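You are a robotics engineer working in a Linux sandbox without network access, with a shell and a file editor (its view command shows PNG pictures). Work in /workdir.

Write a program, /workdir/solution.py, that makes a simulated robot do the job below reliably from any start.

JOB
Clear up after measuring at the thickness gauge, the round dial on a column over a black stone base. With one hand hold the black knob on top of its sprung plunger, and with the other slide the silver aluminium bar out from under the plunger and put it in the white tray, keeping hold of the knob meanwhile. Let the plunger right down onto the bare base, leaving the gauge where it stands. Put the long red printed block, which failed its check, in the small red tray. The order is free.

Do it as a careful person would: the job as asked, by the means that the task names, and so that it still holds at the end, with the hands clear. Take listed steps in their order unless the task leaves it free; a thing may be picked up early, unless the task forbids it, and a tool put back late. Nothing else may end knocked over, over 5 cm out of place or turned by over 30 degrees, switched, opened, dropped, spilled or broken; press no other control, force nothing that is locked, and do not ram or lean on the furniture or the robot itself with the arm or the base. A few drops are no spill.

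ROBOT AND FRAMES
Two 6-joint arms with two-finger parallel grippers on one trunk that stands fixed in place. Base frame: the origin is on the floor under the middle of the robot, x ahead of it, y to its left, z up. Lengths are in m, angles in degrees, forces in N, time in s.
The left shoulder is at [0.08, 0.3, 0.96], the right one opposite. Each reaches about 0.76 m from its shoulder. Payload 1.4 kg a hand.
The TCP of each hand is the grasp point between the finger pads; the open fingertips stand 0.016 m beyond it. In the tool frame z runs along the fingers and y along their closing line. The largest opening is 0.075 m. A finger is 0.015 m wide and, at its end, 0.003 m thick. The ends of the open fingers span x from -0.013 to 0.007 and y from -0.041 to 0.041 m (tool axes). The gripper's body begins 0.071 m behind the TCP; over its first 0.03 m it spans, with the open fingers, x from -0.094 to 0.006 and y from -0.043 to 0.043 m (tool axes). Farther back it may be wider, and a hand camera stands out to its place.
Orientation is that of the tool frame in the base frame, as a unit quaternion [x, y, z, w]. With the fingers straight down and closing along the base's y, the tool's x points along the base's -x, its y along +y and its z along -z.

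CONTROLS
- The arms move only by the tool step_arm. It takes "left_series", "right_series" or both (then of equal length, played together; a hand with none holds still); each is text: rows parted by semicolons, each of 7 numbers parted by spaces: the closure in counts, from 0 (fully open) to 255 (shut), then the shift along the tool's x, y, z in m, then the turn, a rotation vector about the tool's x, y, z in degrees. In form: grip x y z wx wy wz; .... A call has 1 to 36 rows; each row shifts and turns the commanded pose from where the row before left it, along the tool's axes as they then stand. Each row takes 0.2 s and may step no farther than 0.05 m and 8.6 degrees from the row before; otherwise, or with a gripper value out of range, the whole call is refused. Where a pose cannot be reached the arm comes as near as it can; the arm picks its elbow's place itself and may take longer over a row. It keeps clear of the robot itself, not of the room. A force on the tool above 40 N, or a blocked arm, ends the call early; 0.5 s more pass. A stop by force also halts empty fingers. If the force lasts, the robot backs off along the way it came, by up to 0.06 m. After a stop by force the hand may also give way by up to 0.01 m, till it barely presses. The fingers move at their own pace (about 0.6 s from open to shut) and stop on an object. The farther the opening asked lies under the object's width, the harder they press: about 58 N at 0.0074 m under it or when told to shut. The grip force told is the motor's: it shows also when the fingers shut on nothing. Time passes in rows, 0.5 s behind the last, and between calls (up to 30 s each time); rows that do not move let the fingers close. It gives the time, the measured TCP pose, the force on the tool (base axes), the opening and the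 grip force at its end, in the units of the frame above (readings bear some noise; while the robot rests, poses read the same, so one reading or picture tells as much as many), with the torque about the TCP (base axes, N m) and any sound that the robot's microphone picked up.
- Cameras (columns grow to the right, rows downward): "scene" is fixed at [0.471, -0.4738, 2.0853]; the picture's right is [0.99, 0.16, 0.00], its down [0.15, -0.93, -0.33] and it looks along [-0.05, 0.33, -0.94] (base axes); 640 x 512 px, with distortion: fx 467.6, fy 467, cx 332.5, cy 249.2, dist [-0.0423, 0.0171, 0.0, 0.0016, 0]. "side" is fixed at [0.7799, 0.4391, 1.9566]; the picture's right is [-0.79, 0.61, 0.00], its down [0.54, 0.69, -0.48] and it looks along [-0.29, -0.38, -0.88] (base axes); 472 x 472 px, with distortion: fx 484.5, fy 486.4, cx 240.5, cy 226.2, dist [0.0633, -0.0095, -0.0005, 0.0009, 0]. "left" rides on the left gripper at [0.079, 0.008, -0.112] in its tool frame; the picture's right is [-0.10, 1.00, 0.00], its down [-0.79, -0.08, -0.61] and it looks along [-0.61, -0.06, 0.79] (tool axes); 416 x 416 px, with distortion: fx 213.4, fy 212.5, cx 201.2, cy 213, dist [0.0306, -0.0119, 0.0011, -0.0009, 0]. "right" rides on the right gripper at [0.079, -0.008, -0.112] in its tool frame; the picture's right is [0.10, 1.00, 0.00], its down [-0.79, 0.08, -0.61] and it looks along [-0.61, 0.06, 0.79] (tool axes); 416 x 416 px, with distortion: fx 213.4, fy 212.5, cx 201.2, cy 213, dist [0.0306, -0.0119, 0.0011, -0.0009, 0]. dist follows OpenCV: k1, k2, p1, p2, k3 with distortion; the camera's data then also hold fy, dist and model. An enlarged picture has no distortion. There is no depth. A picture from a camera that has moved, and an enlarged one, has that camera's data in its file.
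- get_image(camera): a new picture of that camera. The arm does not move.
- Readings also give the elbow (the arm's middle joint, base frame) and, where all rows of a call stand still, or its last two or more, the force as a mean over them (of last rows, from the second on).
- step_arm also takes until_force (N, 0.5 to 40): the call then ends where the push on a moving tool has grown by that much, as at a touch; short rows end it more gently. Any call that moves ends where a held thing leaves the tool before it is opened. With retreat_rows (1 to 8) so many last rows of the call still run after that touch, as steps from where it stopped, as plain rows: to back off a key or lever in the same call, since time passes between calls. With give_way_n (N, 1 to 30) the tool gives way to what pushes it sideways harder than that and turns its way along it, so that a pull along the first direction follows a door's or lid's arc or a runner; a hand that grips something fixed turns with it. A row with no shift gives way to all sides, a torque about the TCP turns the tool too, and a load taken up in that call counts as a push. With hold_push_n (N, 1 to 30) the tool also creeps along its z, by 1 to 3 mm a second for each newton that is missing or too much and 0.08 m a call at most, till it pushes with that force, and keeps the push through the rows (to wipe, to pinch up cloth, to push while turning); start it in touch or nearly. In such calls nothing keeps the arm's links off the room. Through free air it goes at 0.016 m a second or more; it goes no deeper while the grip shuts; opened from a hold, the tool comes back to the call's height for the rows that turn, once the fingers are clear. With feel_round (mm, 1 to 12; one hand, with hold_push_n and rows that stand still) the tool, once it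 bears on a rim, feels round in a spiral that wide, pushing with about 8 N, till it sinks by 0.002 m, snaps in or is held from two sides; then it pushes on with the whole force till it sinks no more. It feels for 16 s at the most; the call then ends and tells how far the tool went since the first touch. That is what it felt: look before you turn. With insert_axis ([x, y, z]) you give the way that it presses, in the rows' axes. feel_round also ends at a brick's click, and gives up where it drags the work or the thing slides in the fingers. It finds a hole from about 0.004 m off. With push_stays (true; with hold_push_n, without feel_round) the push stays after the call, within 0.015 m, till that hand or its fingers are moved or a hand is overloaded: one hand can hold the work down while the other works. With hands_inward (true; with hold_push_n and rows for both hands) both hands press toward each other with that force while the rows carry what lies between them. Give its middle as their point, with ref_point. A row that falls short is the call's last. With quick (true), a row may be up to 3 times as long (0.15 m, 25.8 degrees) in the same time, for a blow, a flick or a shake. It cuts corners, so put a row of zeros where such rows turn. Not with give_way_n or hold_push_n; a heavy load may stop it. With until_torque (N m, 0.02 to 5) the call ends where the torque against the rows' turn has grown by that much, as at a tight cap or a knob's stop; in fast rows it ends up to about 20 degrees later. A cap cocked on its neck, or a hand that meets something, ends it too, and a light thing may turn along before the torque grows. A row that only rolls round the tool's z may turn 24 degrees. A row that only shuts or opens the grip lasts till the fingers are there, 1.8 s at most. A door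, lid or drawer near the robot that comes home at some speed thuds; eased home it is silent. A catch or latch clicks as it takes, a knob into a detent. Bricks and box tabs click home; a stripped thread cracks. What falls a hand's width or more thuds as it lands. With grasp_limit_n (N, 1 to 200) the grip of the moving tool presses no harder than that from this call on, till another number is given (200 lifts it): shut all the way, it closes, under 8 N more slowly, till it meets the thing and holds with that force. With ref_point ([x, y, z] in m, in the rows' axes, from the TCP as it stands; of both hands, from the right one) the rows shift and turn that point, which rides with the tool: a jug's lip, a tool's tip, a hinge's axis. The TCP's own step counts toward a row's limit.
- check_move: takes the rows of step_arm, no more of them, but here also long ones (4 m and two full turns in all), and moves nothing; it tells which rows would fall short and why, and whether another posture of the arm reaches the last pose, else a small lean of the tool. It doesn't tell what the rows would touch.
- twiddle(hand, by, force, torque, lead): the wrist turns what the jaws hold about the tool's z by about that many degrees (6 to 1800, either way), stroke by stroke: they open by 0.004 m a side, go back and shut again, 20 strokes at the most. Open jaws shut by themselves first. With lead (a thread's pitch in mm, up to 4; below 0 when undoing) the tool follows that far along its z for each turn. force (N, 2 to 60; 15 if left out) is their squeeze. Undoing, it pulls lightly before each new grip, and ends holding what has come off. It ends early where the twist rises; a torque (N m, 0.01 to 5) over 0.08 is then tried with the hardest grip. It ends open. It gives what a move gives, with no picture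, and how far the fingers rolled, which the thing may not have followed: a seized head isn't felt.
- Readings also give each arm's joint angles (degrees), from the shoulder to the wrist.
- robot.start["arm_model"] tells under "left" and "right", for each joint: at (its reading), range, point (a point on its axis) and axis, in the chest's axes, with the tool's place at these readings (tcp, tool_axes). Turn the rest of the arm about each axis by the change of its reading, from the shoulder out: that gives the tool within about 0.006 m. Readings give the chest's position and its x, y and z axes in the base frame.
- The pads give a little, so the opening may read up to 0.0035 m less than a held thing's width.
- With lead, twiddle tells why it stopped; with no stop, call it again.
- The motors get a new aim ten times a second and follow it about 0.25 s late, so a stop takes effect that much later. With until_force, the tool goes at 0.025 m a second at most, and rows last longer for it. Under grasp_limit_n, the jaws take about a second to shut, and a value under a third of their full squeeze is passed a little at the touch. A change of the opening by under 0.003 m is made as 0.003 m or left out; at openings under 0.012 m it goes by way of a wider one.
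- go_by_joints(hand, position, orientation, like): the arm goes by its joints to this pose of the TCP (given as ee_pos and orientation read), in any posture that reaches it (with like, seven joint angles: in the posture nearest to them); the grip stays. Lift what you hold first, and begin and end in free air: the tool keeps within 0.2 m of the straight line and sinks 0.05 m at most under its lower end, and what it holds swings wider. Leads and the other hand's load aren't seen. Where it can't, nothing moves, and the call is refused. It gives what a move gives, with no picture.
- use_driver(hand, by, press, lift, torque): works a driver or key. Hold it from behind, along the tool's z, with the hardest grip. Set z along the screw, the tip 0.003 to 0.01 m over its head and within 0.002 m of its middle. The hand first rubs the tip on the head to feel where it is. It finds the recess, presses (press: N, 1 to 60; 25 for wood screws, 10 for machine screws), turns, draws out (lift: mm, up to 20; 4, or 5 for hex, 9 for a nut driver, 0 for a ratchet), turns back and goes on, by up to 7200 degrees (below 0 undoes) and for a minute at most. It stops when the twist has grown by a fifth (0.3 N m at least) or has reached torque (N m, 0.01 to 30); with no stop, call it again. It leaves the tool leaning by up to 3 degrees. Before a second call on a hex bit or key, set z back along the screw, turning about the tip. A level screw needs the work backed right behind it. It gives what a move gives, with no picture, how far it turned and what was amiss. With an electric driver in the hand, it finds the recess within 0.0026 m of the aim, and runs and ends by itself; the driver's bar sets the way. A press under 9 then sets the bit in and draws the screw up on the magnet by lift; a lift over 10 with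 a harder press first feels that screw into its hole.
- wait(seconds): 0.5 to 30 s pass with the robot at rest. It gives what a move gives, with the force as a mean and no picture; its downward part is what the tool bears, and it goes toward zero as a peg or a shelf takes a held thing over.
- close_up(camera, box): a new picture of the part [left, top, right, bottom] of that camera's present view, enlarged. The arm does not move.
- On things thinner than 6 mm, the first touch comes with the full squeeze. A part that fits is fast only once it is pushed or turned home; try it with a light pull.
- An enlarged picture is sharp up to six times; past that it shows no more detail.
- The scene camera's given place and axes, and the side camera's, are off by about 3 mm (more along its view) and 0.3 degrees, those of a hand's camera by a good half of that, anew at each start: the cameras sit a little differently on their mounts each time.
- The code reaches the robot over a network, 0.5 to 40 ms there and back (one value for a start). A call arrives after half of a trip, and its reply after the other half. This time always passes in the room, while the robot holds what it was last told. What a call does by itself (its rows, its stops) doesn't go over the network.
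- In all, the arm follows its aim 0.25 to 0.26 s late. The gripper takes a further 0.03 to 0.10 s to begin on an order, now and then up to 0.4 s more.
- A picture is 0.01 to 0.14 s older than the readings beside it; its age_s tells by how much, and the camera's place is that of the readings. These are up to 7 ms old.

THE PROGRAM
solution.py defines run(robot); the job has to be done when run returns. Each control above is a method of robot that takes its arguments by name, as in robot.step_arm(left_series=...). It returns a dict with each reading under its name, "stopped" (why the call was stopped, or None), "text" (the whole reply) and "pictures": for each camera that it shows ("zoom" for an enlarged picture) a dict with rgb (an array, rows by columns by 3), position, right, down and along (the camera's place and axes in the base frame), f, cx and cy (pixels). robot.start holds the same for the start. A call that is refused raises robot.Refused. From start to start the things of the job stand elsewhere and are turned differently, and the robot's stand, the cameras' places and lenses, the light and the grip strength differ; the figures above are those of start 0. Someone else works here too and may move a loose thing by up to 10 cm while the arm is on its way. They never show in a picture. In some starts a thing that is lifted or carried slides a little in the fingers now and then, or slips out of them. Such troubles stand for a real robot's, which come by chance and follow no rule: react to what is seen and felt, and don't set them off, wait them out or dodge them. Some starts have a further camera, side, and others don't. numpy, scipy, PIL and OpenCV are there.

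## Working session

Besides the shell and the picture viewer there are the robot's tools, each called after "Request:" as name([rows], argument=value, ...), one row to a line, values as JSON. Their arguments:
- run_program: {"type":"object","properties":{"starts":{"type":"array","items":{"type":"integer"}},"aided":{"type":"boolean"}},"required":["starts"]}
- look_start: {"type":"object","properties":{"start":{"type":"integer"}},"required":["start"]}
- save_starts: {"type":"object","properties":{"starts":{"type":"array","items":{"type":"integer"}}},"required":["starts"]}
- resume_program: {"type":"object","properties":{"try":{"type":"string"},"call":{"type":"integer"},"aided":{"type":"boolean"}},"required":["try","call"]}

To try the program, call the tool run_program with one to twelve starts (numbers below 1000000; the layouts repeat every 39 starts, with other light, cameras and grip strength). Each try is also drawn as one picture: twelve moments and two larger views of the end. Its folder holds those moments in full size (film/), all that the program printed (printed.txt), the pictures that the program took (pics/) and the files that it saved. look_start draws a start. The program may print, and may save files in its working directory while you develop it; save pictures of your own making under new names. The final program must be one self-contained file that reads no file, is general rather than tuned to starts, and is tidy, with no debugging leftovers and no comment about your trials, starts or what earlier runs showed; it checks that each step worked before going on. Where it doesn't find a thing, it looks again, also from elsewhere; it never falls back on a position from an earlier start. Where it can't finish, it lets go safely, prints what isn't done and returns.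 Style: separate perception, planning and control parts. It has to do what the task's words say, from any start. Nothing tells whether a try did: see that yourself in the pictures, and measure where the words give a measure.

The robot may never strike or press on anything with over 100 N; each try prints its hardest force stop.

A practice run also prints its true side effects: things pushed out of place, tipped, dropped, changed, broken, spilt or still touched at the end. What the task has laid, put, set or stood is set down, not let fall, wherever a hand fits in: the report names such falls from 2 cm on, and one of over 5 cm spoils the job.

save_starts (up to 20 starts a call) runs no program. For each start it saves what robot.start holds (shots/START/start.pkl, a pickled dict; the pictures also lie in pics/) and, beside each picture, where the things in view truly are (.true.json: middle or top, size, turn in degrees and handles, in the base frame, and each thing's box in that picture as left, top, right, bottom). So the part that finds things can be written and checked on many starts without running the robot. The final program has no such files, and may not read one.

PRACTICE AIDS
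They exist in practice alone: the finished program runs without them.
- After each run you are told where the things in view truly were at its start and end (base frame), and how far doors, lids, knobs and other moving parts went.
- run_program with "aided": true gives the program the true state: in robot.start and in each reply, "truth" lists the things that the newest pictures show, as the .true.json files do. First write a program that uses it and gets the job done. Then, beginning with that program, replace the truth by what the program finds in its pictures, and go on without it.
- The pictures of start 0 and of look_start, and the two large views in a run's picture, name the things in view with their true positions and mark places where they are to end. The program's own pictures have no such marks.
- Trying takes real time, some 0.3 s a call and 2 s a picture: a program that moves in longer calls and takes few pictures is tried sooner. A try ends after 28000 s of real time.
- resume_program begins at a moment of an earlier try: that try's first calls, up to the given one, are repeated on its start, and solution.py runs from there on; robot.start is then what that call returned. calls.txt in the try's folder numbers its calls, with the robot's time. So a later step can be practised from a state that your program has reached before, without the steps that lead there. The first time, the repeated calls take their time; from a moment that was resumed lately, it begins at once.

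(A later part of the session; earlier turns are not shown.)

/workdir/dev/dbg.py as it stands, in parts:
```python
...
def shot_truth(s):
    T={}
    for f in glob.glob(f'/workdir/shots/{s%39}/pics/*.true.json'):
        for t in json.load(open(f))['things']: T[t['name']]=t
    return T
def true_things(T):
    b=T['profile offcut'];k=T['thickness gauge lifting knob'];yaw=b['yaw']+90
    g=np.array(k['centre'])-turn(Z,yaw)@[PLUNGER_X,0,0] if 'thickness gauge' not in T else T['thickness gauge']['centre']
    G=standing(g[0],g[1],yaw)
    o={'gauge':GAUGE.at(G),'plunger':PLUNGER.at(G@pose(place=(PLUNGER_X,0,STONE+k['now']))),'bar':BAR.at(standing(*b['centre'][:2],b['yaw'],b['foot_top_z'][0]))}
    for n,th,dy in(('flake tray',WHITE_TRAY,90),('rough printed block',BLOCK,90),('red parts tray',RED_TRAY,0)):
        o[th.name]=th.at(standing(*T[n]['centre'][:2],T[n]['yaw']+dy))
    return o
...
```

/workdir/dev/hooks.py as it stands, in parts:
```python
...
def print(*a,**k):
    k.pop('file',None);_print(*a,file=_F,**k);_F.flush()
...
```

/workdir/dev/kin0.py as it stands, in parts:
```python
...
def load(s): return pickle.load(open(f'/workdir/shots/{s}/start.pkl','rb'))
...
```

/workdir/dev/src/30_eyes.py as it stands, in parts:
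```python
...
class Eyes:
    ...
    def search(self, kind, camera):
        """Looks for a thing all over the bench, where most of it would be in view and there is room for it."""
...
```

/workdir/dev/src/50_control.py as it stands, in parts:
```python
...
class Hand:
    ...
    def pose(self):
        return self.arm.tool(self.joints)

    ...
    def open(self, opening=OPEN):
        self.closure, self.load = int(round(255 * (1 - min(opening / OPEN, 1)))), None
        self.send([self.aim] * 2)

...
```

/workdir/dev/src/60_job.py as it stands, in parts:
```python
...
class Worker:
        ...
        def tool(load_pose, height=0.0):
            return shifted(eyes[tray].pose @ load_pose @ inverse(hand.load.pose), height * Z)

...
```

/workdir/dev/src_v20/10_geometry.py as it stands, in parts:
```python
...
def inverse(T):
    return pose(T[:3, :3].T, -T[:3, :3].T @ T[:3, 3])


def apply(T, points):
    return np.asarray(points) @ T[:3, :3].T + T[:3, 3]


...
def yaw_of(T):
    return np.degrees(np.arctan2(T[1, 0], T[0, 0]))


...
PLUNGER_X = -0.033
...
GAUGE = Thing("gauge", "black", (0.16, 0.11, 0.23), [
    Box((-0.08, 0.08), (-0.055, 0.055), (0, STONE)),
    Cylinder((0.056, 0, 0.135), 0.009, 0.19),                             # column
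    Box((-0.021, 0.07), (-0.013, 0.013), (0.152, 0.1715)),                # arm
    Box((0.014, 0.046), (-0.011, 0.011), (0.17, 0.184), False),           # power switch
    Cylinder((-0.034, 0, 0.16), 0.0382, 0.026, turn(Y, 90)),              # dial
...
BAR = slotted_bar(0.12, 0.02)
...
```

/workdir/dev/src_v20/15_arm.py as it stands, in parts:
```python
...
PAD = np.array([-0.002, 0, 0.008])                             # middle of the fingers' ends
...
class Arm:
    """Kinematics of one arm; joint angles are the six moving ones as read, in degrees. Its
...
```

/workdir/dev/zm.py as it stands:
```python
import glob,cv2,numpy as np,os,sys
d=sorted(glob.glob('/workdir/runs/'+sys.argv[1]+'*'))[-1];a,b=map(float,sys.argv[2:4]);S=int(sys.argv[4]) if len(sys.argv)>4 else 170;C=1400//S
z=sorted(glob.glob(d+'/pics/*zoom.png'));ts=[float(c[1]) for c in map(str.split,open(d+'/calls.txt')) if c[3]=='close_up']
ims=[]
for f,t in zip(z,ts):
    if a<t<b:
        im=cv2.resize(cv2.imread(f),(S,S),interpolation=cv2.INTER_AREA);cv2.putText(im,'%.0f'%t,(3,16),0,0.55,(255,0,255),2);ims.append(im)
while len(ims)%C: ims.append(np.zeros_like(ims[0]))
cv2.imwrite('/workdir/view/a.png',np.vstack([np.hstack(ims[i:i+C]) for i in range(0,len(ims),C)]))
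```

```bash
cd /workdir/dev; cat src/50_control.py src/40_paths.py
```

```text
# ======================================================================================
# Control: moving the arms and working the fingers
# ======================================================================================

ROWS_PER_CALL = 36
TRAVEL, CARRY, SLOW = 0.04, 0.025, 0.01                        # paces, in m a row
CREEP = 0.006                                                  # m between two readings
FRICTION_LAG = np.array([0.1, 0.55, 0.25, 0.2, 0.15, 0.15])    # degrees that a joint trails by
MOST_SAG = 3.0                                                 # degrees; bounds the push when blocked
FINE_STEPS = np.array([0.5, 0.2, 0.4, 0.6, 0.6, 0.6])          # the shoulder sticks: spare it
OFFSET_PACE = 0.8                                              # degrees a row; see Hand.paced
READING_WEIGHTS = np.diag([1 / 0.0001] * 3 + [1 / 0.07] * 3)


class Setback(Exception):
    """A step did not work out."""


class OutOfReach(Setback):
    """A thing cannot be got into its tray where that stands."""


def strictness(T, along, across, up, angle=1.5):
    """Weights for missing a pose, from what may be missed along the hand's heading, along its
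    closing line and upward (m), and in angle (degrees)."""
    axes = np.array([np.cross(T[:3, 1], Z) / along, T[:3, 1] / across, Z / up])
    return np.block([[axes, np.zeros((3, 3))], [np.zeros((3, 3)), np.eye(3) / angle]])


class Hand:
    """One arm with its gripper. Poses are true ones, as far as the calibration knows them."""

    def __init__(self, rig, side):
        self.rig, self.side = rig, side
        self.nominal = Arm(side)
        self.read()
        self.first_pose = self.read_pose
        self.calibration = Calibration(side, self.joints)
        self.closure, self.load = 0, None                      # load: a thing, in the tool frame
        self.restart()

    def read(self):
        readings = self.rig.readings
        rotation = Rotation.from_quat(readings[self.side + "_orientation"]).as_matrix()
        self.read_pose = pose(rotation, readings[self.side + "_ee_pos"])
        rounded = np.delete(readings[self.side + "_joint angles"], 2)
        self.joints = self.nominal.nudged(rounded, self.read_pose, READING_WEIGHTS, np.full(6, 0.1))
        self.opening = readings[self.side + "_grip_width"]

    def restart(self):
        """Takes the place where the arm stands for the one that it was told."""
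        self.aim, self.order, self.sag, self.way = self.read_pose, self.joints, np.zeros(6), np.zeros(6)

    @property
    def arm(self):
        return self.calibration.arm

    @property
    def pose(self):
        return self.arm.tool(self.joints)

    @property
    def held(self):
        return self.load.at(self.pose @ self.load.pose)

    def shape(self):
        """Spheres round the hand and its load, in the tool frame."""
        spheres = hand_spheres(self.opening)
        return np.vstack([spheres, as_spheres(self.load.edges(Z, 0.008)[0])]) if self.load else spheres

    def spheres(self):
        return self.arm.spheres(self.joints, self.shape())

    def send(self, aims, **options):
        for first in range(0, len(aims), ROWS_PER_CALL):
            batch, rows = aims[first:first + ROWS_PER_CALL], []
            for last, aim in zip([self.aim, *batch], batch):
                step = inverse(last) @ aim
                spin = np.degrees(Rotation.from_matrix(step[:3, :3]).as_rotvec())
                rows.append("%d %.5f %.5f %.5f %.3f %.3f %.3f" % (self.closure, *step[:3, 3], *spin))
            self.rig.step(**{self.side + "_series": ";".join(rows)}, **options)
            self.aim = batch[-1]

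    def paced(self, postures):
        """Puts in further postures where the offsets between links and motors change quickly, as
        they do near a stretched elbow: they follow slowly, and till then the tool is astray."""
        postures = [self.joints, *postures]
        changes = np.abs(np.diff([self.arm.link_angles(q) - q for q in postures], axis=0)).max(1)
        return np.vstack([np.linspace(a, b, int(change / OFFSET_PACE) + 2)[1:]
                          for a, b, change in zip(postures, postures[1:], changes)])

    def follow(self, postures):
        """Goes through postures. Each joint is told to go farther than it is meant to, by its
        friction and by what it has been seen to sag."""
        orders, last = [], self.joints
        for q in self.paced(postures):
            turning = np.abs(q - last) > 0.1
            self.way, last = np.where(turning, np.sign(q - last), self.way), np.where(turning, q, last)
            orders.append(np.clip(q + self.sag + FRICTION_LAG * self.way, JOINT_LOW, JOINT_HIGH))
        self.send([self.nominal.tool(order) for order in [(self.order + orders[0]) / 2, *orders]])
        self.order = orders[-1]
        seen = self.order - self.joints - FRICTION_LAG * self.way
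        self.sag = np.clip(self.sag + 0.7 * (seen - self.sag), -MOST_SAG, MOST_SAG)

    def move(self, path, pace):
        if path is None:
            raise Setback(f"the {self.side} arm has no free way")
        self.follow(eased(self.arm, path, pace))

    def glide(self, goal, pace=SLOW):
        self.move(straight_path(self.arm, self.joints, goal), pace)

    def miss(self, goal, weights):
        return np.abs(weights @ np.concatenate(difference(self.pose, goal))).max()

    def settle(self, goal, weights, tries=8):
        """Corrects the pose in small steps until it is within the weights of the goal."""
        for _ in range(tries):
            if self.miss(goal, weights) <= 1:
                break
            self.follow([self.arm.nudged(self.joints, goal, weights, FINE_STEPS)])

    def creep(self, goal, weights, tries=4):
        """Goes straight to a goal in short steps, each of which makes up for the last one's miss."""
        distance, angle = apart(self.pose, goal)
        path = straight_path(self.arm, self.joints, goal, round(max(distance / CREEP, angle / 3, 1)))
        if path is None:
            raise Setback(f"the {self.side} arm does not reach that far")
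        for last, q in zip(path, path[1:]):
            self.follow([self.arm.nudged(self.joints + q - last, self.arm.tool(q), weights, FINE_STEPS)])
        self.settle(goal, weights, tries)

    def relax(self, sag):
        """Stops pushing on what blocks the arm, given the sag that it had while it was free."""
        self.sag = sag
        self.follow([self.joints])

    def open(self, opening=OPEN):
        self.closure, self.load = int(round(255 * (1 - min(opening / OPEN, 1)))), None
        self.send([self.aim] * 2)

    def shut(self, force):
        self.closure = 255
        self.send([self.aim] * 3, grasp_limit_n=force)

    def grips(self, width, slack=0.004):
        return self.closure == 255 and -0.005 < self.opening - width < slack


class Rig:
    """The robot with its latest readings."""

    def __init__(self, robot):
        self.robot, self.readings = robot, robot.start
        self.hands = {side: Hand(self, side) for side in ("left", "right")}

    def other(self, hand):
        return self.hands["left" if hand.side == "right" else "right"]

    def note(self, readings):
        self.readings = readings
        for hand in self.hands.values():
            hand.read()

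    def wait(self, seconds):
        self.note(self.robot.wait(seconds=seconds))

    def step(self, **arguments):
        """Calls step_arm. After a stop, both arms are told to stay where they stand."""
        try:
            self.note(self.robot.step_arm(**arguments))
        except self.robot.Refused as refusal:
            raise Setback(f"a move was refused: {refusal}") from None
        if self.readings["stopped"]:
            for hand in self.hands.values():
                hand.restart()
            raise Setback(f"a move ended early ({self.readings['stopped']})")


# ======================================================================================
# Planning: free space and paths
# ======================================================================================

REST = np.array([0, -15, 110, 55, 90, 0.0])
LINK_MARGIN = 0.012                # by which the links, which no camera watches, may be nearer to a thing than thought
# In the frame of the bench's front edge: the bench, and the room behind the strip that is worked
# on, which is left to small parts and to machines.
WORK_STRIP = 0.29
FURNITURE = Thing("furniture", None, (3, 3, 0), [Box((0, 1), (-1.2, 1.2), (-BENCH, 0))])
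BACK_OF_BENCH = Thing("back of the bench", None, (3, 3, 0), [
    Box((WORK_STRIP, 1), (-1.2, 1.2), (0, 0.045)), Box((0.4, 1), (-1.2, 1.2), (0, 0.5))])


class Space:
    """What an arm has to keep clear of: the bench, things, and the other arm. The pose of the
    bench's front edge may still be unknown."""

    def __init__(self, things, bench, other=None):
        self.things, self.bench = things, bench
        self.fixed = [] if bench is None else [FURNITURE.at(bench), BACK_OF_BENCH.at(bench)]
        self.other = None if other is None else other[other[:, 3] > 0]

    def including(self, thing):
        return Space(self.things + [thing], self.bench, self.other)

    def gaps(self, spheres, margin=0.0):
        """How far each sphere is from anything; from the things on the bench, less a margin."""
        centres, radii = spheres[:, :3], spheres[:, 3]
        gaps = np.min([thing.distance(centres) for thing in self.fixed] or [centres[:, 2] - BENCH], axis=0)
        for thing in self.things:
            near = np.linalg.norm(centres - thing.middle, axis=1) < np.linalg.norm(thing.size) / 2 + 0.1
            if near.any():
                gaps[near] = np.minimum(gaps[near], thing.distance(centres[near]) - margin)
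        if self.other is not None:
            spans = np.linalg.norm(centres[:, None] - self.other[:, :3], axis=2) - self.other[:, 3]
            gaps = np.minimum(gaps, spans.min(1))
        return gaps - radii

    def link_gap(self, links):
        return self.gaps(links[3:], LINK_MARGIN).min()

    def clearance(self, arm, q, hand):
        """The least distance of the arm from anything, its own upper links included."""
        own, links = np.split(arm.spheres(q, hand), [len(hand)])
        spans = np.linalg.norm(own[:, None, :3] - links[:11, :3], axis=2) - links[:11, 3] - own[:, 3:]
        return min(self.gaps(own).min(), self.link_gap(links), spans.min() + 0.03)


def at_rest(swing):
    """The arm drawn back, with its first joint at this angle."""
    return REST + (swing, 0, 0, 0, 0, 0)


def passable(arm, ends, hand, space, margin):
    """A test for the postures on a way: they keep the margin, or less where they are near an
    end that itself lies closer to things."""
    gaps = [(arm.tool(q), space.clearance(arm, q, hand)) for q in ends]

    def allowed(q):
        if joint_room(q) < min(1.5, *map(joint_room, ends)):
            return False
        T = arm.tool(q)
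        least = min(margin, *(0.7 * gap - 0.001 + 0.12 * apart(T, end)[0] for end, gap in gaps))
        return space.clearance(arm, q, hand) >= least

    return allowed


def find_path(arm, start, goal, hand, space, margin):
    """Corner points of a free path in joint space, or None."""
    allowed = passable(arm, (start, goal), hand, space, margin)

    def free(a, b):
        count = int(np.abs((b - a) * (1, 1, 1, 0.6, 0.5, 0.3)).max() / 1.5) + 2
        shares = np.linspace(0, 1, count + 1)[1:-1]
        return all(allowed(a + (b - a) * share) for share in shares[np.argsort(np.abs(shares - 0.5))])

    def length(*corners):
        return sum(np.linalg.norm((b - a) * (1, 1, 1, 0.5, 0.4, 0.25)) for a, b in zip(corners, corners[1:]))

    if free(start, goal):
        return [start, goal]
    random = np.random.default_rng(0)
    vias = [REST]
    for _ in range(400):
        share = np.clip(random.uniform(-0.3, 1.3), 0, 1)
        scatter = random.standard_normal(6) * (15, 20, 20, 20, 15, 15) * random.random()
        vias.append(np.clip(start + (goal - start) * share + scatter, JOINT_LOW + 4, JOINT_HIGH - 4))
    first, last = [], []
    for via in sorted(filter(allowed, vias), key=lambda via: length(start, via, goal))[:120]:
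        onward, back = free(via, goal), free(start, via)
        if onward and back:
            return [start, via, goal]
        first += [via] * back
        last += [via] * onward
    for a, b in sorted(itertools.product(first, last), key=lambda pair: length(start, *pair, goal))[:80]:
        if free(a, b):
            return [start, a, b, goal]
    return None


def any_path(arm, start, goal, hand, space):
    """A free path, if need be a narrow one or one on which the arm is first drawn back; or None."""
    for stops in ((start, goal), (start, at_rest(start[0]), at_rest(goal[0]), goal)):
        legs = [find_path(arm, a, b, hand, space, 0.03) or find_path(arm, a, b, hand, space, 0.012)
                for a, b in zip(stops, stops[1:])]
        if all(legs):
            return [start] + [q for leg in legs for q in leg[1:]]
    return None


def low_path(arm, start, goal, hand, space, margin=0.012):
    """A path on which the TCP goes straight, arching no higher than it has to, or None."""
    allowed = passable(arm, (start, goal), hand, space, margin)
    a, b = arm.tool(start)[:3, 3], arm.tool(goal)[:3, 3]
    shares = np.linspace(0, 1, int(np.abs(goal - start).max() / 2) + 8)[1:-1]
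    for arch in (0, 0.01, 0.02, 0.035, 0.06):
        path = [arm.joints(pose(arm.tool(start + (goal - start) * share)[:3, :3],
                                a + (b - a) * share + arch * np.sin(np.pi * share) ** 0.6 * Z)) for share in shares]
        if all(map(allowed, path)):
            return [start, *path, goal]
    return None


def level_path(arm, start, goal, hand, space):
    """A path on which the tool keeps its slant: aside, in toward the shoulder, round, and likewise
    out again; or None."""
    allowed = passable(arm, (start, goal), hand, space, 0.025)

    def leg(q, other, reach):
        for swing in np.sign(q[0] - other[0]) * np.arange(0, 21, 4):
            aside = q + (swing, -2, 0, 2, 0, 0)
            T = arm.tool(aside)
            out = (T[:3, 3] - arm.root) * (1, 1, 0)
            inward = straight_path(arm, aside, shifted(T, min(reach / np.linalg.norm(out) - 1, 0) * out + 0.03 * Z), 24)
            path = inward and [*np.linspace(q, aside, 12, endpoint=False), *inward]
            if path and all(map(allowed, path)):
                return path
        return None

    for reach in np.arange(0.42, 0.2, -0.02):
        first, last = leg(start, goal, reach), leg(goal, start, reach)
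        if first and last and all(map(allowed, np.linspace(first[-1], last[-1], 40))):
            return first + last[::-1]
    return None


def straight_path(arm, start, goal, steps=8):
    """A path on which the tool goes straight to a pose, or None."""
    first = arm.tool(start)
    path = [arm.joints(between(first, goal, share)) for share in np.linspace(0, 1, steps + 1)[1:]]
    return [start, *path] if min(map(joint_room, path)) > min(0, joint_room(start) - 1) else None


def way_out(arm, start, hand, space):
    """A short path that leads from among the things, upward if nothing is in the way."""
    T = arm.tool(start)
    back = np.cross(Z, T[:3, 1])

    def room(path):
        return sum(min(space.clearance(arm, q, hand), 0.015) for q in path)

    shifts = (0.035 * Z, 0.035 * Z + 0.012 * back, -0.05 * T[:3, 2], 0.05 * back + 0.005 * Z)
    paths = [straight_path(arm, start, shifted(T, shift)) for shift in shifts]
    swings = ((0, -4, 0, 0, 0, 0), (-5, -1, 0, 0, 0, 0), (5, -1, 0, 0, 0, 0), (0, -11, 17, -6, 0, 0))
    paths += [list(np.linspace(start, start + swing, 9)) for swing in swings]
    return max(filter(None, paths), key=room)


def eased(arm, path, pace):
    """Postures along a path, at most pace (m) apart at the tool, starting and ending softly."""
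    fine = np.vstack([np.linspace(a, b, int(np.abs(b - a).max() / 3) + 1, endpoint=False)
                      for a, b in zip(path, path[1:])] + [path[-1]])
    poses = [arm.tool(q) for q in fine]
    spans = np.array(list(itertools.starmap(apart, zip(poses, poses[1:])))) / (pace, 170 * pace)
    spans = np.maximum(spans.max(1), np.abs(np.diff(fine, axis=0)).max(1) / (250 * pace))
    effort = np.concatenate([[0], np.cumsum(spans + 1e-6)])
    for count in itertools.count(1):
        speed = np.minimum(np.minimum(np.arange(count) + 1, count - np.arange(count)) / 3, 1)
        if speed.sum() >= effort[-1]:
            marks = np.cumsum(speed) / speed.sum() * effort[-1]
            return np.array([np.interp(marks, effort, angles) for angles in fine.T]).T
```

```bash
cd /workdir/dev; cat hooks.py | head -150; cat dbg.py
```

```text
# ---------------- dev hooks
import pickle,time,traceback
np.set_printoptions(precision=4,suppress=True,linewidth=200)
_L={'follow':[],'fits':[],'pic':None,'n':0,'rig':None,'truth':None}
_F=open('log.txt','w');_print=print
def print(*a,**k):
    k.pop('file',None);_print(*a,file=_F,**k);_F.flush()
def _wrap(cls,name,after=None,before=None):
    old=getattr(cls,name)
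    def new(self,*a,**k):
        if before: before(self,*a,**k)
        r=old(self,*a,**k)
        if after: after(self,r,*a,**k)
        return r
    setattr(cls,name,new)
def _t(): return '%6.1f'%_L['rig'].readings['t']
def _nm(a): return ','.join(getattr(x,'name',getattr(x,'side','')) for x in a if hasattr(x,'name') or hasattr(x,'side'))
class _Px:
    def __init__(s,r): s._r=r
    def __getattr__(s,n): return getattr(s._r,n)
    def close_up(s,**k):
        r=s._r.close_up(**k);t=r.get('truth')
        if isinstance(t,dict): t=t.get('things',t)
        _L['truth']=t;_L['cam']=k['camera'];return r
def _rig(self,r,robot): _L['rig']=self;self.robot=_Px(robot)
_wrap(Rig,'__init__',_rig)
def _step(self,r,**k):
    ex=[f'{a}: {b}' for a,b in self.readings.items() if a=='stopped' and b or 'reach' in a or 'sound' in a or 'hear' in a]
    if r or ex: print(_t(),'  !!',r,ex)
_wrap(Rig,'step',_step)
def _fol(self,r,post):
    _L['follow'].append((self.side,_L['rig'].readings['t'],np.array(post),self.joints,self.way,self.sag.copy(),self.order,self.closure,_L['rig'].readings[self.side+'_contact_force']))
_wrap(Hand,'follow',_fol)
def _set0(self,*a,**k): _L['n']=len(_L['follow']);_L['m']=difference(self.pose,a[0])[0]
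def _set(self,r,goal,w,*a,**k):
    if len(_L['follow'])>_L['n']: print(_t(),'   settle',self.side[0],len(_L['follow'])-_L['n'],np.round(1000*_L['m'],1),'->',np.round(1000*difference(self.pose,goal)[0],1),'%.1f'%self.miss(goal,w))
_wrap(Hand,'settle',_set,_set0)
def _cr0(self,goal,*a,**k): _L['c']=(len(_L['follow']),self.pose[:3,3],goal)
def _cr(self,r,goal,*a,**k):
    n,p,g=_L['c'];d=g[:3,3]-p;d/=np.linalg.norm(d)+1e-9;P=np.array([self.arm.tool(f[3])[:3,3]-p for f in _L['follow'][n:]]);off=P-np.outer(P@d,d)
    print(_t(),'   creep',self.side[0],len(P),'len %.0f'%(1000*np.linalg.norm(g[:3,3]-p)),'off',np.round(1000*np.linalg.norm(off,axis=1),1),'F',_L['rig'].readings[self.side+'_contact_force'])
_wrap(Hand,'creep',_cr,_cr0)
def _grip(self,r,*a): print(_t(),'   grip',self.side[0],a,'%.1f'%(1000*self.opening),_L['rig'].readings[self.side+'_grip_force'])
_wrap(Hand,'shut',_grip)
def _op(self,r,*a): print(_t(),'   open',self.side[0],['%.1f'%(1e3*x) for x in a],'%.1f'%(1000*self.opening),_L['rig'].readings[self.side+'_grip_force'])
_wrap(Hand,'open',_op)
def _sol(self,r,*a):
    if _L.get('mute'): return
    p=self.picture;_L['last']=r
    uv=r.linearised(r.amounts,4)[0]
    im=p.rgb[:,:,::-1].copy();im[p.covered>0]=(im[p.covered>0]*0.8+np.array([50,20,0])).astype(np.uint8)
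    for u,v in uv: cv2.circle(im,(int(u*16),int(v*16)),10,(0,255,0),-1,cv2.LINE_AA,4)
    for h in _L['rig'].hands.values():
        if h.load and _L['cam']==h.side:
            for u,v in Fit(p,[h.held],[],r.things).linearised(np.zeros(0),4)[0]: cv2.circle(im,(int(u*16),int(v*16)),10,(0,200,255),-1,cv2.LINE_AA,4)
    k=len(_L['fits']);cv2.putText(im,f'{k} {_t()} {r.things[0].name} {r.support[0]:.2f}',(4,16),0,0.55,(255,0,255),2)
    cv2.imwrite(f'fit{k:03d}.jpg',im)
    _L['fits'].append(dict(t=_L['rig'].readings['t'],rgb=cv2.imencode('.png',p.rgb)[1],cov=cv2.imencode('.png',p.covered)[1],eye=p.eye,axes=p.axes,f=p.f,centre=p.centre,start=[(t.name,t.pose) for t in self.start],end=[(t.name,t.pose) for t in r.things],fr=[(g.members,g.pivot,g.twists) for g in self.freedoms],bl=[(t.name,t.pose) for t in self.blockers],support=r.support,seen=r.seen,truth=_L['truth'],cam=_L['cam'],hands={n:(h.pose,h.read_pose,h.joints,h.opening) for n,h in _L['rig'].hands.items()}))
_wrap(Fit,'solved',_sol)
_lik=likeliest
def likeliest(*a):
    _L['mute']=True;r=_lik(*a);_L['mute']=False;_L.setdefault('lik',[]).append(r);return r
_fi=fit_resting
def fit_resting(*a):
    _L['fi']=_fi(*a);return _L['fi']
def _ml0(self,hand,p): _L['h0']=hand.held;_L['lik']=[]
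def _ml(self,r,hand,p):
    a,b=_L['h0'],hand.held;T=hand.pose;ax=np.array([np.cross(T[:3,1],Z),T[:3,1],Z])
    print(_t(),'   load',' '.join('%.2f/%d'%(F.support[0],F.seen[0]) for F in _L['lik']),np.round(1000*ax@(b.middle-a.middle),1),'%.1f'%apart(a.pose,b.pose)[1])
_wrap(Eyes,'measure_load',_ml,_ml0)
def _li(self,r,hand,kind,tray,*a):
    F=_L['fi']
    if F is None: return print(_t(),'  round none')
    _sol(F,F);print(_t(),f'  round#{len(_L["fits"])-1}',tray,r,'%.2f/%d'%(F.support[0],F.seen[0]),np.round(F.things[0].middle,3),'tilt %.0f'%np.degrees(np.arccos(min(F.things[0].pose[2,2],1))))
_wrap(Eyes,'look_round',_li)
def _lk0(self,hand,*a,**k): _L['p0']=hand.pose
def _lk(self,r,hand,*kinds,**k):
    F=_L['last'];sh,sp=difference(_L['p0'],hand.pose)
    print(_t(),f'  look#{len(_L["fits"])-1}',hand.side[0],_nm(kinds),len(r),np.round(F.support,2),F.seen,'corr',np.round(sh*1000,1),np.round(sp,1),'own',np.round(F.amounts[:-6],1))
_wrap(Eyes,'look',_lk,_lk0)
def _ex(self,r,cam,g): print(_t(),f'  examine#{len(_L["fits"])-1}',cam,g.name,'%.2f'%r[1],np.round(r[0][0].middle,3),'%.0f'%yaw_of(r[0][0].pose),np.round(_L['last'].support,2))
_wrap(Eyes,'examine',_ex)
def _mm(self,r,hand): print(_t(),'  mount',hand.side,'%.2f'%_L['last'].score,None if hand.calibration.mount is None else np.round(1000*hand.calibration.mount[:3,3],1))
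_wrap(Eyes,'measure_mount',_mm)
for _n in [n for n in vars(Worker) if not n.startswith('_') and n not in('space','travel','look','check_load','run','fallen','check_knob','plunger_rest','withdraw','choose_end')]:
    _wrap(Worker,_n,None,(lambda n:lambda self,*a,**k:print(_t(),n,self.hand.side[0],_nm(a)))(_n))
_rp=Job.report
def _rep(self,what,sb):
    if sb: _print('NOT DONE',what,sb)
    return _rp(self,what,sb)
Job.report=_rep
def _wf(name,show):
    old=globals()[name]
    def new(*a,**k):
        r=old(*a,**k)
        if r is not None and (type(r) is not tuple or r[0] is not None): print(_t(),'   plan',name,show(r))
        return r
    globals()[name]=new
_g=lambda g:'w%.0f o%.0f hp%s x%.0f'%(g.width*1e3,g.opening*1e3,np.round(heading_and_pitch(g.tool)),1e3*apply(g.tool,PAD)[0])
_wf('choose_grasp',_g);_wf('end_grasp',lambda r:_g(r[0])+' c%.1f'%r[1])
_si=Setback.__init__
def _sb(self,*a): print(_t(),'SETBACK',*a);_print(_t(),str(a[0])[:90]);Exception.__init__(self,*a)
Setback.__init__=_sb
_pe=Job.persist
def _per(self,step,*a,**k):
    def guarded(*a):
        try: return step(*a)
        except Setback: raise
        except Exception as e: traceback.print_exc(file=_F);_print('FAULT',repr(e));raise
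    return _pe(self,guarded,*a,**k)
Job.persist=_per
_run=run
def run(robot):
    t=time.time()
    try: _run(robot)
    except Exception as e: traceback.print_exc(file=_F);_print('CRASH',repr(e))
    finally:
        pickle.dump({k:_L[k] for k in('follow','fits')},open('log.pkl','wb'));print('real %.0f s, cpu %.0f'%(time.time()-t,time.process_time()))
import sys,json,glob,pickle,time,os
import numpy as np,cv2
np.set_printoptions(precision=4,suppress=True,linewidth=170)
def source(upto='99'):
    return ''.join(open(f).read() for f in sorted(glob.glob('/workdir/dev/src/*.py')) if os.path.basename(f)[:2]<=upto)
exec(compile(source(),'solution_src','exec'),globals())
def loadpic(f):
    f=f.rsplit('.',1)[0] if f.endswith(('.png','.json')) else f
    d=json.load(open(f+'.json'));d['rgb']=cv2.imread(f+'.png')[:,:,::-1].copy();return Picture(d)
def draw(pic,things,blockers=(),scale=2,im=None,col=(0,255,0)):
    if im is None:
        im=pic.rgb[:,:,::-1].copy();im[pic.covered>0]=(im[pic.covered>0]*0.7+np.array([70,30,0])).astype(np.uint8)
        im=cv2.resize(im,None,fx=scale,fy=scale,interpolation=cv2.INTER_CUBIC)
    if things:
        uv=Fit(pic,things,[],blockers).linearised(np.zeros(0),4)[0]
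        for u,v in (uv+0.5)*scale-0.5: cv2.circle(im,(int(round(u*16)),int(round(v*16))),int(8*scale),col,-1,cv2.LINE_AA,4)
    return im
def grid(ims,cols,out,size=None):
    if size: ims=[cv2.resize(i,None,fx=size/max(i.shape[:2]),fy=size/max(i.shape[:2]),interpolation=cv2.INTER_AREA) for i in ims]
    h=max(i.shape[0] for i in ims);w=max(i.shape[1] for i in ims)
    ims=[np.pad(i,((0,h-i.shape[0]),(0,w-i.shape[1]),(0,0))) for i in ims]
    while len(ims)%cols: ims.append(np.zeros_like(ims[0]))
    cv2.imwrite(out,np.vstack([np.hstack(ims[i:i+cols]) for i in range(0,len(ims),cols)]))
def shot_truth(s):
    T={}
    for f in glob.glob(f'/workdir/shots/{s%39}/pics/*.true.json'):
        for t in json.load(open(f))['things']: T[t['name']]=t
    return T
def true_things(T):
    b=T['profile offcut'];k=T['thickness gauge lifting knob'];yaw=b['yaw']+90
    g=np.array(k['centre'])-turn(Z,yaw)@[PLUNGER_X,0,0] if 'thickness gauge' not in T else T['thickness gauge']['centre']
    G=standing(g[0],g[1],yaw)
    o={'gauge':GAUGE.at(G),'plunger':PLUNGER.at(G@pose(place=(PLUNGER_X,0,STONE+k['now']))),'bar':BAR.at(standing(*b['centre'][:2],b['yaw'],b['foot_top_z'][0]))}
    for n,th,dy in(('flake tray',WHITE_TRAY,90),('rough printed block',BLOCK,90),('red parts tray',RED_TRAY,0)):
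        o[th.name]=th.at(standing(*T[n]['centre'][:2],T[n]['yaw']+dy))
    return o
KINDS={k.name:k for k in(GAUGE,PLUNGER,BAR,BLOCK,WHITE_TRAY,RED_TRAY,FINGERS)}
def runlog(n):
    d=sorted(glob.glob('/workdir/runs/'+n+'*'))[-1];return pickle.load(open(d+'/log.pkl','rb'))
def fitpic(e):
    p=Picture(dict(rgb=cv2.imdecode(e['rgb'],1),position=e['eye'],right=e['axes'][0],down=e['axes'][1],along=e['axes'][2],f=e['f'],cx=e['centre'][0]+.5,cy=e['centre'][1]+.5));p.covered=cv2.imdecode(e['cov'],0);return p
th_=lambda l:[KINDS[n].at(T) for n,T in l]
def gam(im,g=0.6): return (255*(im/255.)**g).astype(np.uint8)
TN={'gauge':'thickness gauge','plunger':'thickness gauge lifting knob','bar':'profile offcut','white tray':'flake tray','block':'rough printed block','red tray':'red parts tray'}
def tru(e,name):
    for t in e['truth'] or []:
        if t['name']==TN[name]: return t
def refit(e,sub={}):
    g=lambda l:[sub.get(n,KINDS.get(n)).at(T) for n,T in l]
    return Fit(fitpic(e),g(e['start']),[Freedoms(*f) for f in e['fr']],g(e['bl'])).solved()
```

```bash
cd /workdir; ls runs/039_start748 | head -20; ls runs/039_start748/film; grep -n "" runs/039_start748/calls.txt | awk -F: '{print}' | grep -E " 5(0[0-9]|1[0-4])\.[0-9]" | cut -c1-330 | head -30
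```

```text
calls.txt
film
film.png
fit000.jpg
fit001.jpg
fit002.jpg
fit003.jpg
fit004.jpg
fit005.jpg
fit006.jpg
fit007.jpg
fit008.jpg
fit009.jpg
fit010.jpg
fit011.jpg
fit012.jpg
fit013.jpg
fit014.jpg
fit015.jpg
fit016.jpg
00_0s.png
01_23s.png
02_48s.png
03_76s.png
04_113s.png
05_144s.png
06_195s.png
07_245s.png
08_331s.png
09_466s.png
10_587s.png
11_692s.png
377:377 500.6 s step_arm
378:378 500.6 s close_up
379:379 502.8 s step_arm
380:380 503.9 s step_arm
381:381 505.0 s step_arm
382:382 505.9 s step_arm
383:383 506.8 s step_arm
384:384 507.7 s step_arm
385:385 510.3 s step_arm
386:386 511.4 s step_arm
387:387 512.7 s step_arm
388:388 514.3 s step_arm
389:389 514.3 s close_up
```

```bash
cd /workdir/dev; export OMP_NUM_THREADS=1; cat > /tmp/edge.py <<'E'
from dbg import *
for s in range(39):
    try: T=true_things(shot_truth(s))
    except Exception as e: print(s,e);continue
    B=T['gauge'].pose@pose(place=-GAUGE.size[0]/2*X);iB=inverse(B)
    print(s,'yaw %.0f'%yaw_of(B),' '.join('%s %s'%(n[:5],np.round(apply(iB,t.middle)[:2],3)) for n,t in T.items() if n!='plunger'), 'L',np.round(apply(iB,Arm('left').root)[:2],2),'R',np.round(apply(iB,Arm('right').root)[:2],2))
print(GAUGE.size,BAR.size,PLUNGER_X)
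E
PYTHONPATH=.:$PYTHONPATH python /tmp/edge.py; python zm.py 039_start748 478 515 330
```

```text
0 yaw 0 gauge [0.08 0.  ] bar [0.052 0.01 ] white [0.105 0.327] block [ 0.043 -0.306] red t [ 0.136 -0.468] L [-0.39  0.32] R [-0.39 -0.28]
1 yaw 0 gauge [0.08 0.  ] bar [0.052 0.01 ] white [0.076 0.257] block [ 0.12  -0.122] red t [ 0.227 -0.307] L [-0.44  0.27] R [-0.44 -0.33]
2 yaw 0 gauge [0.08 0.  ] bar [0.052 0.01 ] white [0.143 0.218] block [ 0.176 -0.255] red t [ 0.164 -0.385] L [-0.39  0.32] R [-0.39 -0.28]
3 yaw 0 gauge [0.08 0.  ] bar [0.052 0.01 ] white [0.102 0.278] block [ 0.224 -0.224] red t [ 0.082 -0.354] L [-0.39  0.32] R [-0.39 -0.28]
4 yaw 0 gauge [0.08 0.  ] bar [0.052 0.01 ] white [0.199 0.168] block [ 0.122 -0.267] red t [ 0.121 -0.392] L [-0.44  0.62] R [-0.44  0.02]
5 yaw 0 gauge [0.08 0.  ] bar [0.052 0.01 ] white [0.113 0.224] block [ 0.116 -0.356] red t [ 0.033 -0.404] L [-0.39  0.22] R [-0.39 -0.38]
6 yaw 0 gauge [0.08 0.  ] bar [0.052 0.01 ] white [0.112 0.198] block [ 0.059 -0.159] red t [ 0.15  -0.474] L [-0.39  0.22] R [-0.39 -0.38]
7 yaw 0 gauge [0.08 0.  ] bar [0.052 0.01 ] white [0.206 0.151] block [ 0.215 -0.225] red t [ 0.146 -0.35 ] L [-0.39  0.67] R [-0.39  0.07]
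8 yaw 0 gauge [0.08 0.  ] bar [0.052 0.01 ] white [0.136 0.2  ] block [ 0.079 -0.193] red t [ 0.136 -0.409] L [-0.39  0.27] R [-0.39 -0.33]
9 yaw 0 gauge [0.08 0.  ] bar [0.052 0.01 ] white [0.147 0.21 ] block [ 0.14 -0.24] red t [ 0.094 -0.492] L [-0.39  0.27] R [-0.39 -0.33]
10 yaw -45 gauge [0.08 0.  ] bar [0.052 0.011] white [0.169 0.246] block [ 0.067 -0.262] red t [ 0.214 -0.346] L [-0.72  0.13] R [-0.3 -0.3]
11 yaw 0 gauge [0.08 0.  ] bar [0.052 0.01 ] white [0.179 0.182] block [ 0.159 -0.124] red t [ 0.118 -0.432] L [-0.39  0.27] R [-0.39 -0.33]
12 yaw 0 gauge [0.08 0.  ] bar [0.052 0.01 ] white [0.187 0.316] block [ 0.095 -0.244] red t [ 0.091 -0.389] L [-0.39  0.27] R [-0.39 -0.33]
13 yaw -45 gauge [0.08 0.  ] bar [0.052 0.009] white [0.058 0.231] block [ 0.073 -0.373] red t [ 0.219 -0.38 ] L [-0.87  0.07] R [-0.45 -0.35]
14 yaw 0 gauge [0.08 0.  ] bar [0.052 0.01 ] white [0.075 0.34 ] block [ 0.128 -0.188] red t [ 0.11  -0.451] L [-0.39  0.32] R [-0.39 -0.28]
15 yaw 0 gauge [0.08 0.  ] bar [0.052 0.01 ] white [0.076 0.3  ] block [ 0.191 -0.165] red t [ 0.096 -0.407] L [-0.39  0.22] R [-0.39 -0.38]
16 yaw 0 gauge [0.08 0.  ] bar [0.052 0.01 ] white [0.055 0.323] block [ 0.076 -0.269] red t [ 0.197 -0.278] L [-0.44  0.22] R [-0.44 -0.38]
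17 yaw 0 gauge [0.08 0.  ] bar [0.052 0.01 ] white [0.106 0.295] block [ 0.154 -0.292] red t [ 0.042 -0.37 ] L [-0.49  0.67] R [-0.49  0.07]
18 yaw 0 gauge [0.08 0.  ] bar [0.052 0.01 ] white [0.232 0.164] block [ 0.111 -0.191] red t [ 0.16  -0.295] L [-0.39  0.27] R [-0.39 -0.33]
19 yaw 0 gauge [0.08 0.  ] bar [0.052 0.01 ] white [0.132 0.256] block [ 0.196 -0.332] red t [ 0.157 -0.227] L [-0.39  0.32] R [-0.39 -0.28]
20 yaw 0 gauge [0.08 0.  ] bar [0.052 0.01 ] white [0.109 0.356] block [ 0.087 -0.271] red t [ 0.08  -0.379] L [-0.39  0.27] R [-0.39 -0.33]
21 yaw 0 gauge [0.08 0.  ] bar [0.052 0.01 ] white [0.104 0.379] block [ 0.227 -0.172] red t [ 0.22  -0.348] L [-0.39  0.27] R [-0.39 -0.33]
22 yaw 0 gauge [0.08 0.  ] bar [0.052 0.01 ] white [0.176 0.342] block [ 0.062 -0.191] red t [ 0.143 -0.445] L [-0.44  0.27] R [-0.44 -0.33]
23 yaw 0 gauge [0.08 0.  ] bar [0.052 0.01 ] white [0.141 0.339] block [ 0.149 -0.244] red t [ 0.201 -0.405] L [-0.44  0.27] R [-0.44 -0.33]
24 yaw 0 gauge [0.08 0.  ] bar [0.052 0.01 ] white [0.119 0.192] block [ 0.102 -0.185] red t [ 0.159 -0.462] L [-0.44  0.27] R [-0.44 -0.33]
25 yaw 0 gauge [0.08 0.  ] bar [0.052 0.01 ] white [0.092 0.309] block [ 0.038 -0.197] red t [ 0.19  -0.287] L [-0.39  0.27] R [-0.39 -0.33]
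26 yaw 0 gauge [0.08 0.  ] bar [0.052 0.01 ] white [0.069 0.302] block [ 0.131 -0.2  ] red t [ 0.171 -0.378] L [-0.39  0.32] R [-0.39 -0.28]
27 yaw 0 gauge [0.08 0.  ] bar [0.052 0.01 ] white [0.116 0.257] block [ 0.091 -0.26 ] red t [ 0.172 -0.464] L [-0.44  0.27] R [-0.44 -0.33]
28 yaw 0 gauge [0.08 0.  ] bar [0.052 0.01 ] white [0.129 0.326] block [ 0.099 -0.204] red t [ 0.161 -0.399] L [-0.39  0.32] R [-0.39 -0.28]
29 yaw 0 gauge [0.08 0.  ] bar [0.052 0.01 ] white [0.209 0.169] block [ 0.12  -0.221] red t [ 0.157 -0.429] L [-0.39  0.22] R [-0.39 -0.38]
30 yaw -45 gauge [0.08 0.  ] bar [0.053 0.01 ] white [0.067 0.255] block [ 0.192 -0.226] red t [ 0.111 -0.453] L [-0.72  0.02] R [-0.3 -0.4]
31 yaw 0 gauge [0.08 0.  ] bar [0.052 0.01 ] white [0.094 0.273] block [ 0.033 -0.353] red t [ 0.156 -0.344] L [-0.39  0.27] R [-0.39 -0.33]
32 yaw 0 gauge [0.08 0.  ] bar [0.052 0.01 ] white [0.111 0.28 ] block [ 0.054 -0.192] red t [ 0.147 -0.393] L [-0.44  0.62] R [-0.44  0.02]
33 yaw 0 gauge [0.08 0.  ] bar [0.052 0.01 ] white [0.175 0.232] block [ 0.075 -0.317] red t [ 0.139 -0.454] L [-0.39  0.27] R [-0.39 -0.33]
34 yaw 0 gauge [0.08 0.  ] bar [0.052 0.01 ] white [0.17  0.296] block [ 0.162 -0.162] red t [ 0.167 -0.362] L [-0.39  0.32] R [-0.39 -0.28]
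35 yaw 0 gauge [0.08 0.  ] bar [0.052 0.01 ] white [0.05  0.155] block [ 0.045 -0.289] red t [ 0.11  -0.499] L [-0.44  0.22] R [-0.44 -0.38]
36 yaw 0 gauge [0.08 0.  ] bar [0.052 0.01 ] white [0.177 0.343] block [ 0.228 -0.259] red t [ 0.159 -0.392] L [-0.44  0.22] R [-0.44 -0.38]
37 yaw 0 gauge [0.08 0.  ] bar [0.052 0.01 ] white [0.09  0.361] block [ 0.101 -0.186] red t [ 0.063 -0.482] L [-0.39  0.27] R [-0.39 -0.33]
38 yaw 0 gauge [0.08 0.  ] bar [0.052 0.01 ] white [0.165 0.307] block [ 0.222 -0.241] red t [ 0.193 -0.352] L [-0.44  0.32] R [-0.44 -0.28]
[0.16 0.11 0.23] [0.12 0.02 0.02] -0.033
```

View /workdir/view/a.png

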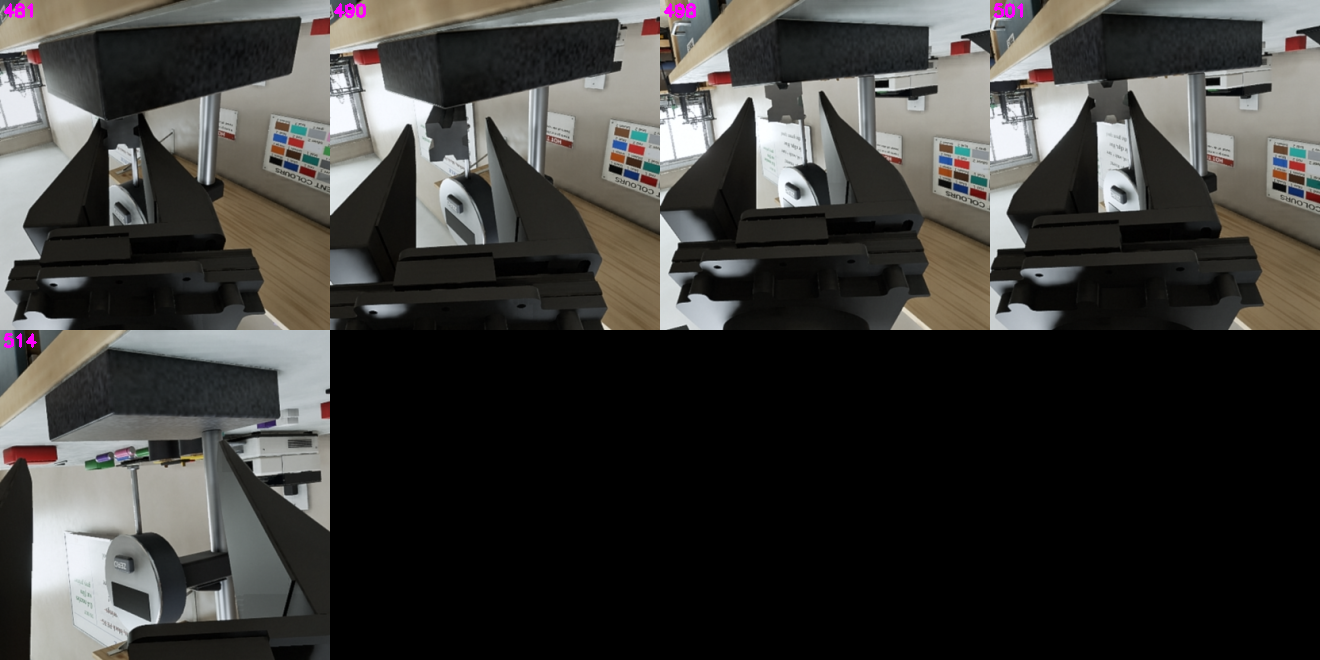

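```bash
cd /workdir/dev; export OMP_NUM_THREADS=1; ls /workdir/runs/*/log.pkl | wc -l; cat > /tmp/edge2.py <<'E'
from dbg import *
import re
done=set()
for f in sorted(glob.glob('/workdir/runs/*/log.pkl'))[::-1]:
    s=int(re.search(r'start(\d+)',f).group(1))
    if s%39 in done and '039_' not in f: continue
    done.add(s%39)
    L=pickle.load(open(f,'rb'))
    T=true_things(shot_truth(s));B=T['gauge'].pose@pose(place=-GAUGE.size[0]/2*X);iB=inverse(B)
    out={}
    for side,t,post,q,way,sag,order,cl,F in L['follow']:
        if cl!=255: continue
        arm=Arm(side)
        P=np.array([apply(iB@arm.tool(p),PAD) for p in list(post)+[q]])
        P=P[P[:,2]<0.15]
        if len(P):
            k=P[:,0].argmin()
            if side not in out or P[k,0]<out[side][0][0]: out[side]=(np.round(P[k],3),round(t))
    print(f.split('/')[3],s%39,out,flush=True)
E
PYTHONPATH=.:$PYTHONPATH timeout 550 python /tmp/edge2.py
```

```text
112
039_start824 5 {'right': (array([ 0.03 , -0.403,  0.065]), 192), 'left': (array([0.043, 0.072, 0.062]), 309)}
039_start748 7 {'right': (array([0.077, 0.173, 0.033]), 415), 'left': (array([-0.017,  0.101,  0.054]), 508)}
039_start743 2 {'right': (array([ 0.111, -0.336,  0.066]), 149), 'left': (array([0.054, 0.059, 0.061]), 240)}
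038_start823 4 {'right': (array([0.075, 0.179, 0.021]), 134), 'left': (array([-0.039,  0.116,  0.066]), 232)}
035_start712 10 {'right': (array([ 0.058, -0.269,  0.052]), 34)}
035_start617 32 {'right': (array([ 0.05 , -0.192,  0.058]), 84), 'left': (array([-0.049,  0.104,  0.084]), 205)}
035_start615 30 {'right': (array([-0.136, -0.104,  0.113]), 122)}
025_start535 28 {'right': (array([ 0.102, -0.2  ,  0.052]), 42), 'left': (array([0.056, 0.054, 0.061]), 123)}
025_start521 14 {'right': (array([ 0.046, -0.239,  0.051]), 103), 'left': (array([0.048, 0.095, 0.058]), 211)}
025_start508 1 {'right': (array([ 0.148, -0.172,  0.05 ]), 128), 'left': (array([0.052, 0.072, 0.055]), 278)}
024_start477 9 {'right': (array([ 0.065, -0.2  ,  0.06 ]), 122), 'left': (array([0.052, 0.063, 0.058]), 203)}
018_start428 38 {'right': (array([ 0.169, -0.345,  0.073]), 107), 'left': (array([0.058, 0.057, 0.056]), 244)}
018_start427 37 {'right': (array([ 0.026, -0.25 ,  0.049]), 84), 'left': (array([0.054, 0.071, 0.06 ]), 159)}
018_start426 36 {'right': (array([ 0.118, -0.246,  0.029]), 51), 'left': (array([0.045, 0.117, 0.062]), 239)}
018_start407 17 {}
018_start406 16 {'right': (array([ 0.08 , -0.278,  0.041]), 35), 'left': (array([0.033, 0.332, 0.075]), 145)}
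018_start393 3 {'right': (array([ 0.081, -0.356,  0.04 ]), 89), 'left': (array([0.049, 0.054, 0.065]), 163)}
017_start308 35 {'right': (array([ 0.048, -0.287,  0.042]), 32), 'left': (array([0.052, 0.113, 0.074]), 181)}
017_start307 34 {'right': (array([ 0.162, -0.364,  0.069]), 121), 'left': (array([0.037, 0.106, 0.066]), 367)}
017_start302 29 {'right': (array([ 0.104, -0.219,  0.05 ]), 31), 'left': (array([0.051, 0.058, 0.061]), 180)}
017_start300 27 {'right': (array([ 0.073, -0.404,  0.036]), 101), 'left': (array([0.052, 0.058, 0.084]), 257)}
017_start299 26 {'right': (array([ 0.111, -0.283,  0.054]), 225), 'left': (array([0.007, 0.15 , 0.039]), 423)}
016_start306 33 {'right': (array([ 0.076, -0.321,  0.047]), 34), 'left': (array([0.054, 0.074, 0.055]), 157)}
016_start304 31 {'right': (array([ 0.031, -0.342,  0.048]), 34), 'left': (array([0.051, 0.057, 0.061]), 158)}
015_start259 25 {'right': (array([ 0.033, -0.206,  0.05 ]), 36), 'left': (array([0.047, 0.085, 0.066]), 138)}
015_start258 24 {'right': (array([ 0.104, -0.187,  0.05 ]), 32), 'left': (array([0.049, 0.081, 0.058]), 124)}
015_start257 23 {'right': (array([ 0.152, -0.244,  0.047]), 32), 'left': (array([0.053, 0.061, 0.068]), 156)}
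015_start256 22 {'right': (array([ 0.099, -0.245,  0.058]), 46), 'left': (array([0.048, 0.057, 0.064]), 133)}
015_start255 21 {'right': (array([ 0.204, -0.338,  0.075]), 36), 'left': (array([0.052, 0.064, 0.066]), 123)}
015_start254 20 {'right': (array([ 0.068, -0.39 ,  0.07 ]), 40), 'left': (array([0.044, 0.113, 0.07 ]), 128)}
015_start253 19 {'right': (array([ 0.088, -0.346,  0.045]), 41), 'left': (array([0.054, 0.119, 0.068]), 151)}
013_start213 18 {'right': (array([ 0.112, -0.19 ,  0.059]), 37), 'left': (array([0.052, 0.072, 0.063]), 124)}
013_start210 15 {'right': (array([ 0.059, -0.315,  0.044]), 97), 'left': (array([0.052, 0.065, 0.062]), 180)}
013_start206 11 {'right': (array([ 0.12 , -0.434,  0.047]), 51), 'left': (array([0.051, 0.071, 0.062]), 106)}
013_start201 6 {'right': (array([ 0.067, -0.253,  0.045]), 49), 'left': (array([0.043, 0.179, 0.105]), 144)}
010_start8 8 {'right': (array([ 0.081, -0.192,  0.038]), 31), 'left': (array([0.055, 0.077, 0.061]), 174)}
010_start12 12 {'right': (array([ 0.091, -0.388,  0.064]), 41), 'left': (array([0.052, 0.055, 0.058]), 94)}
010_start0 0 {'right': (array([ 0.045, -0.365,  0.038]), 44), 'left': (array([0.05 , 0.077, 0.055]), 114)}
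```

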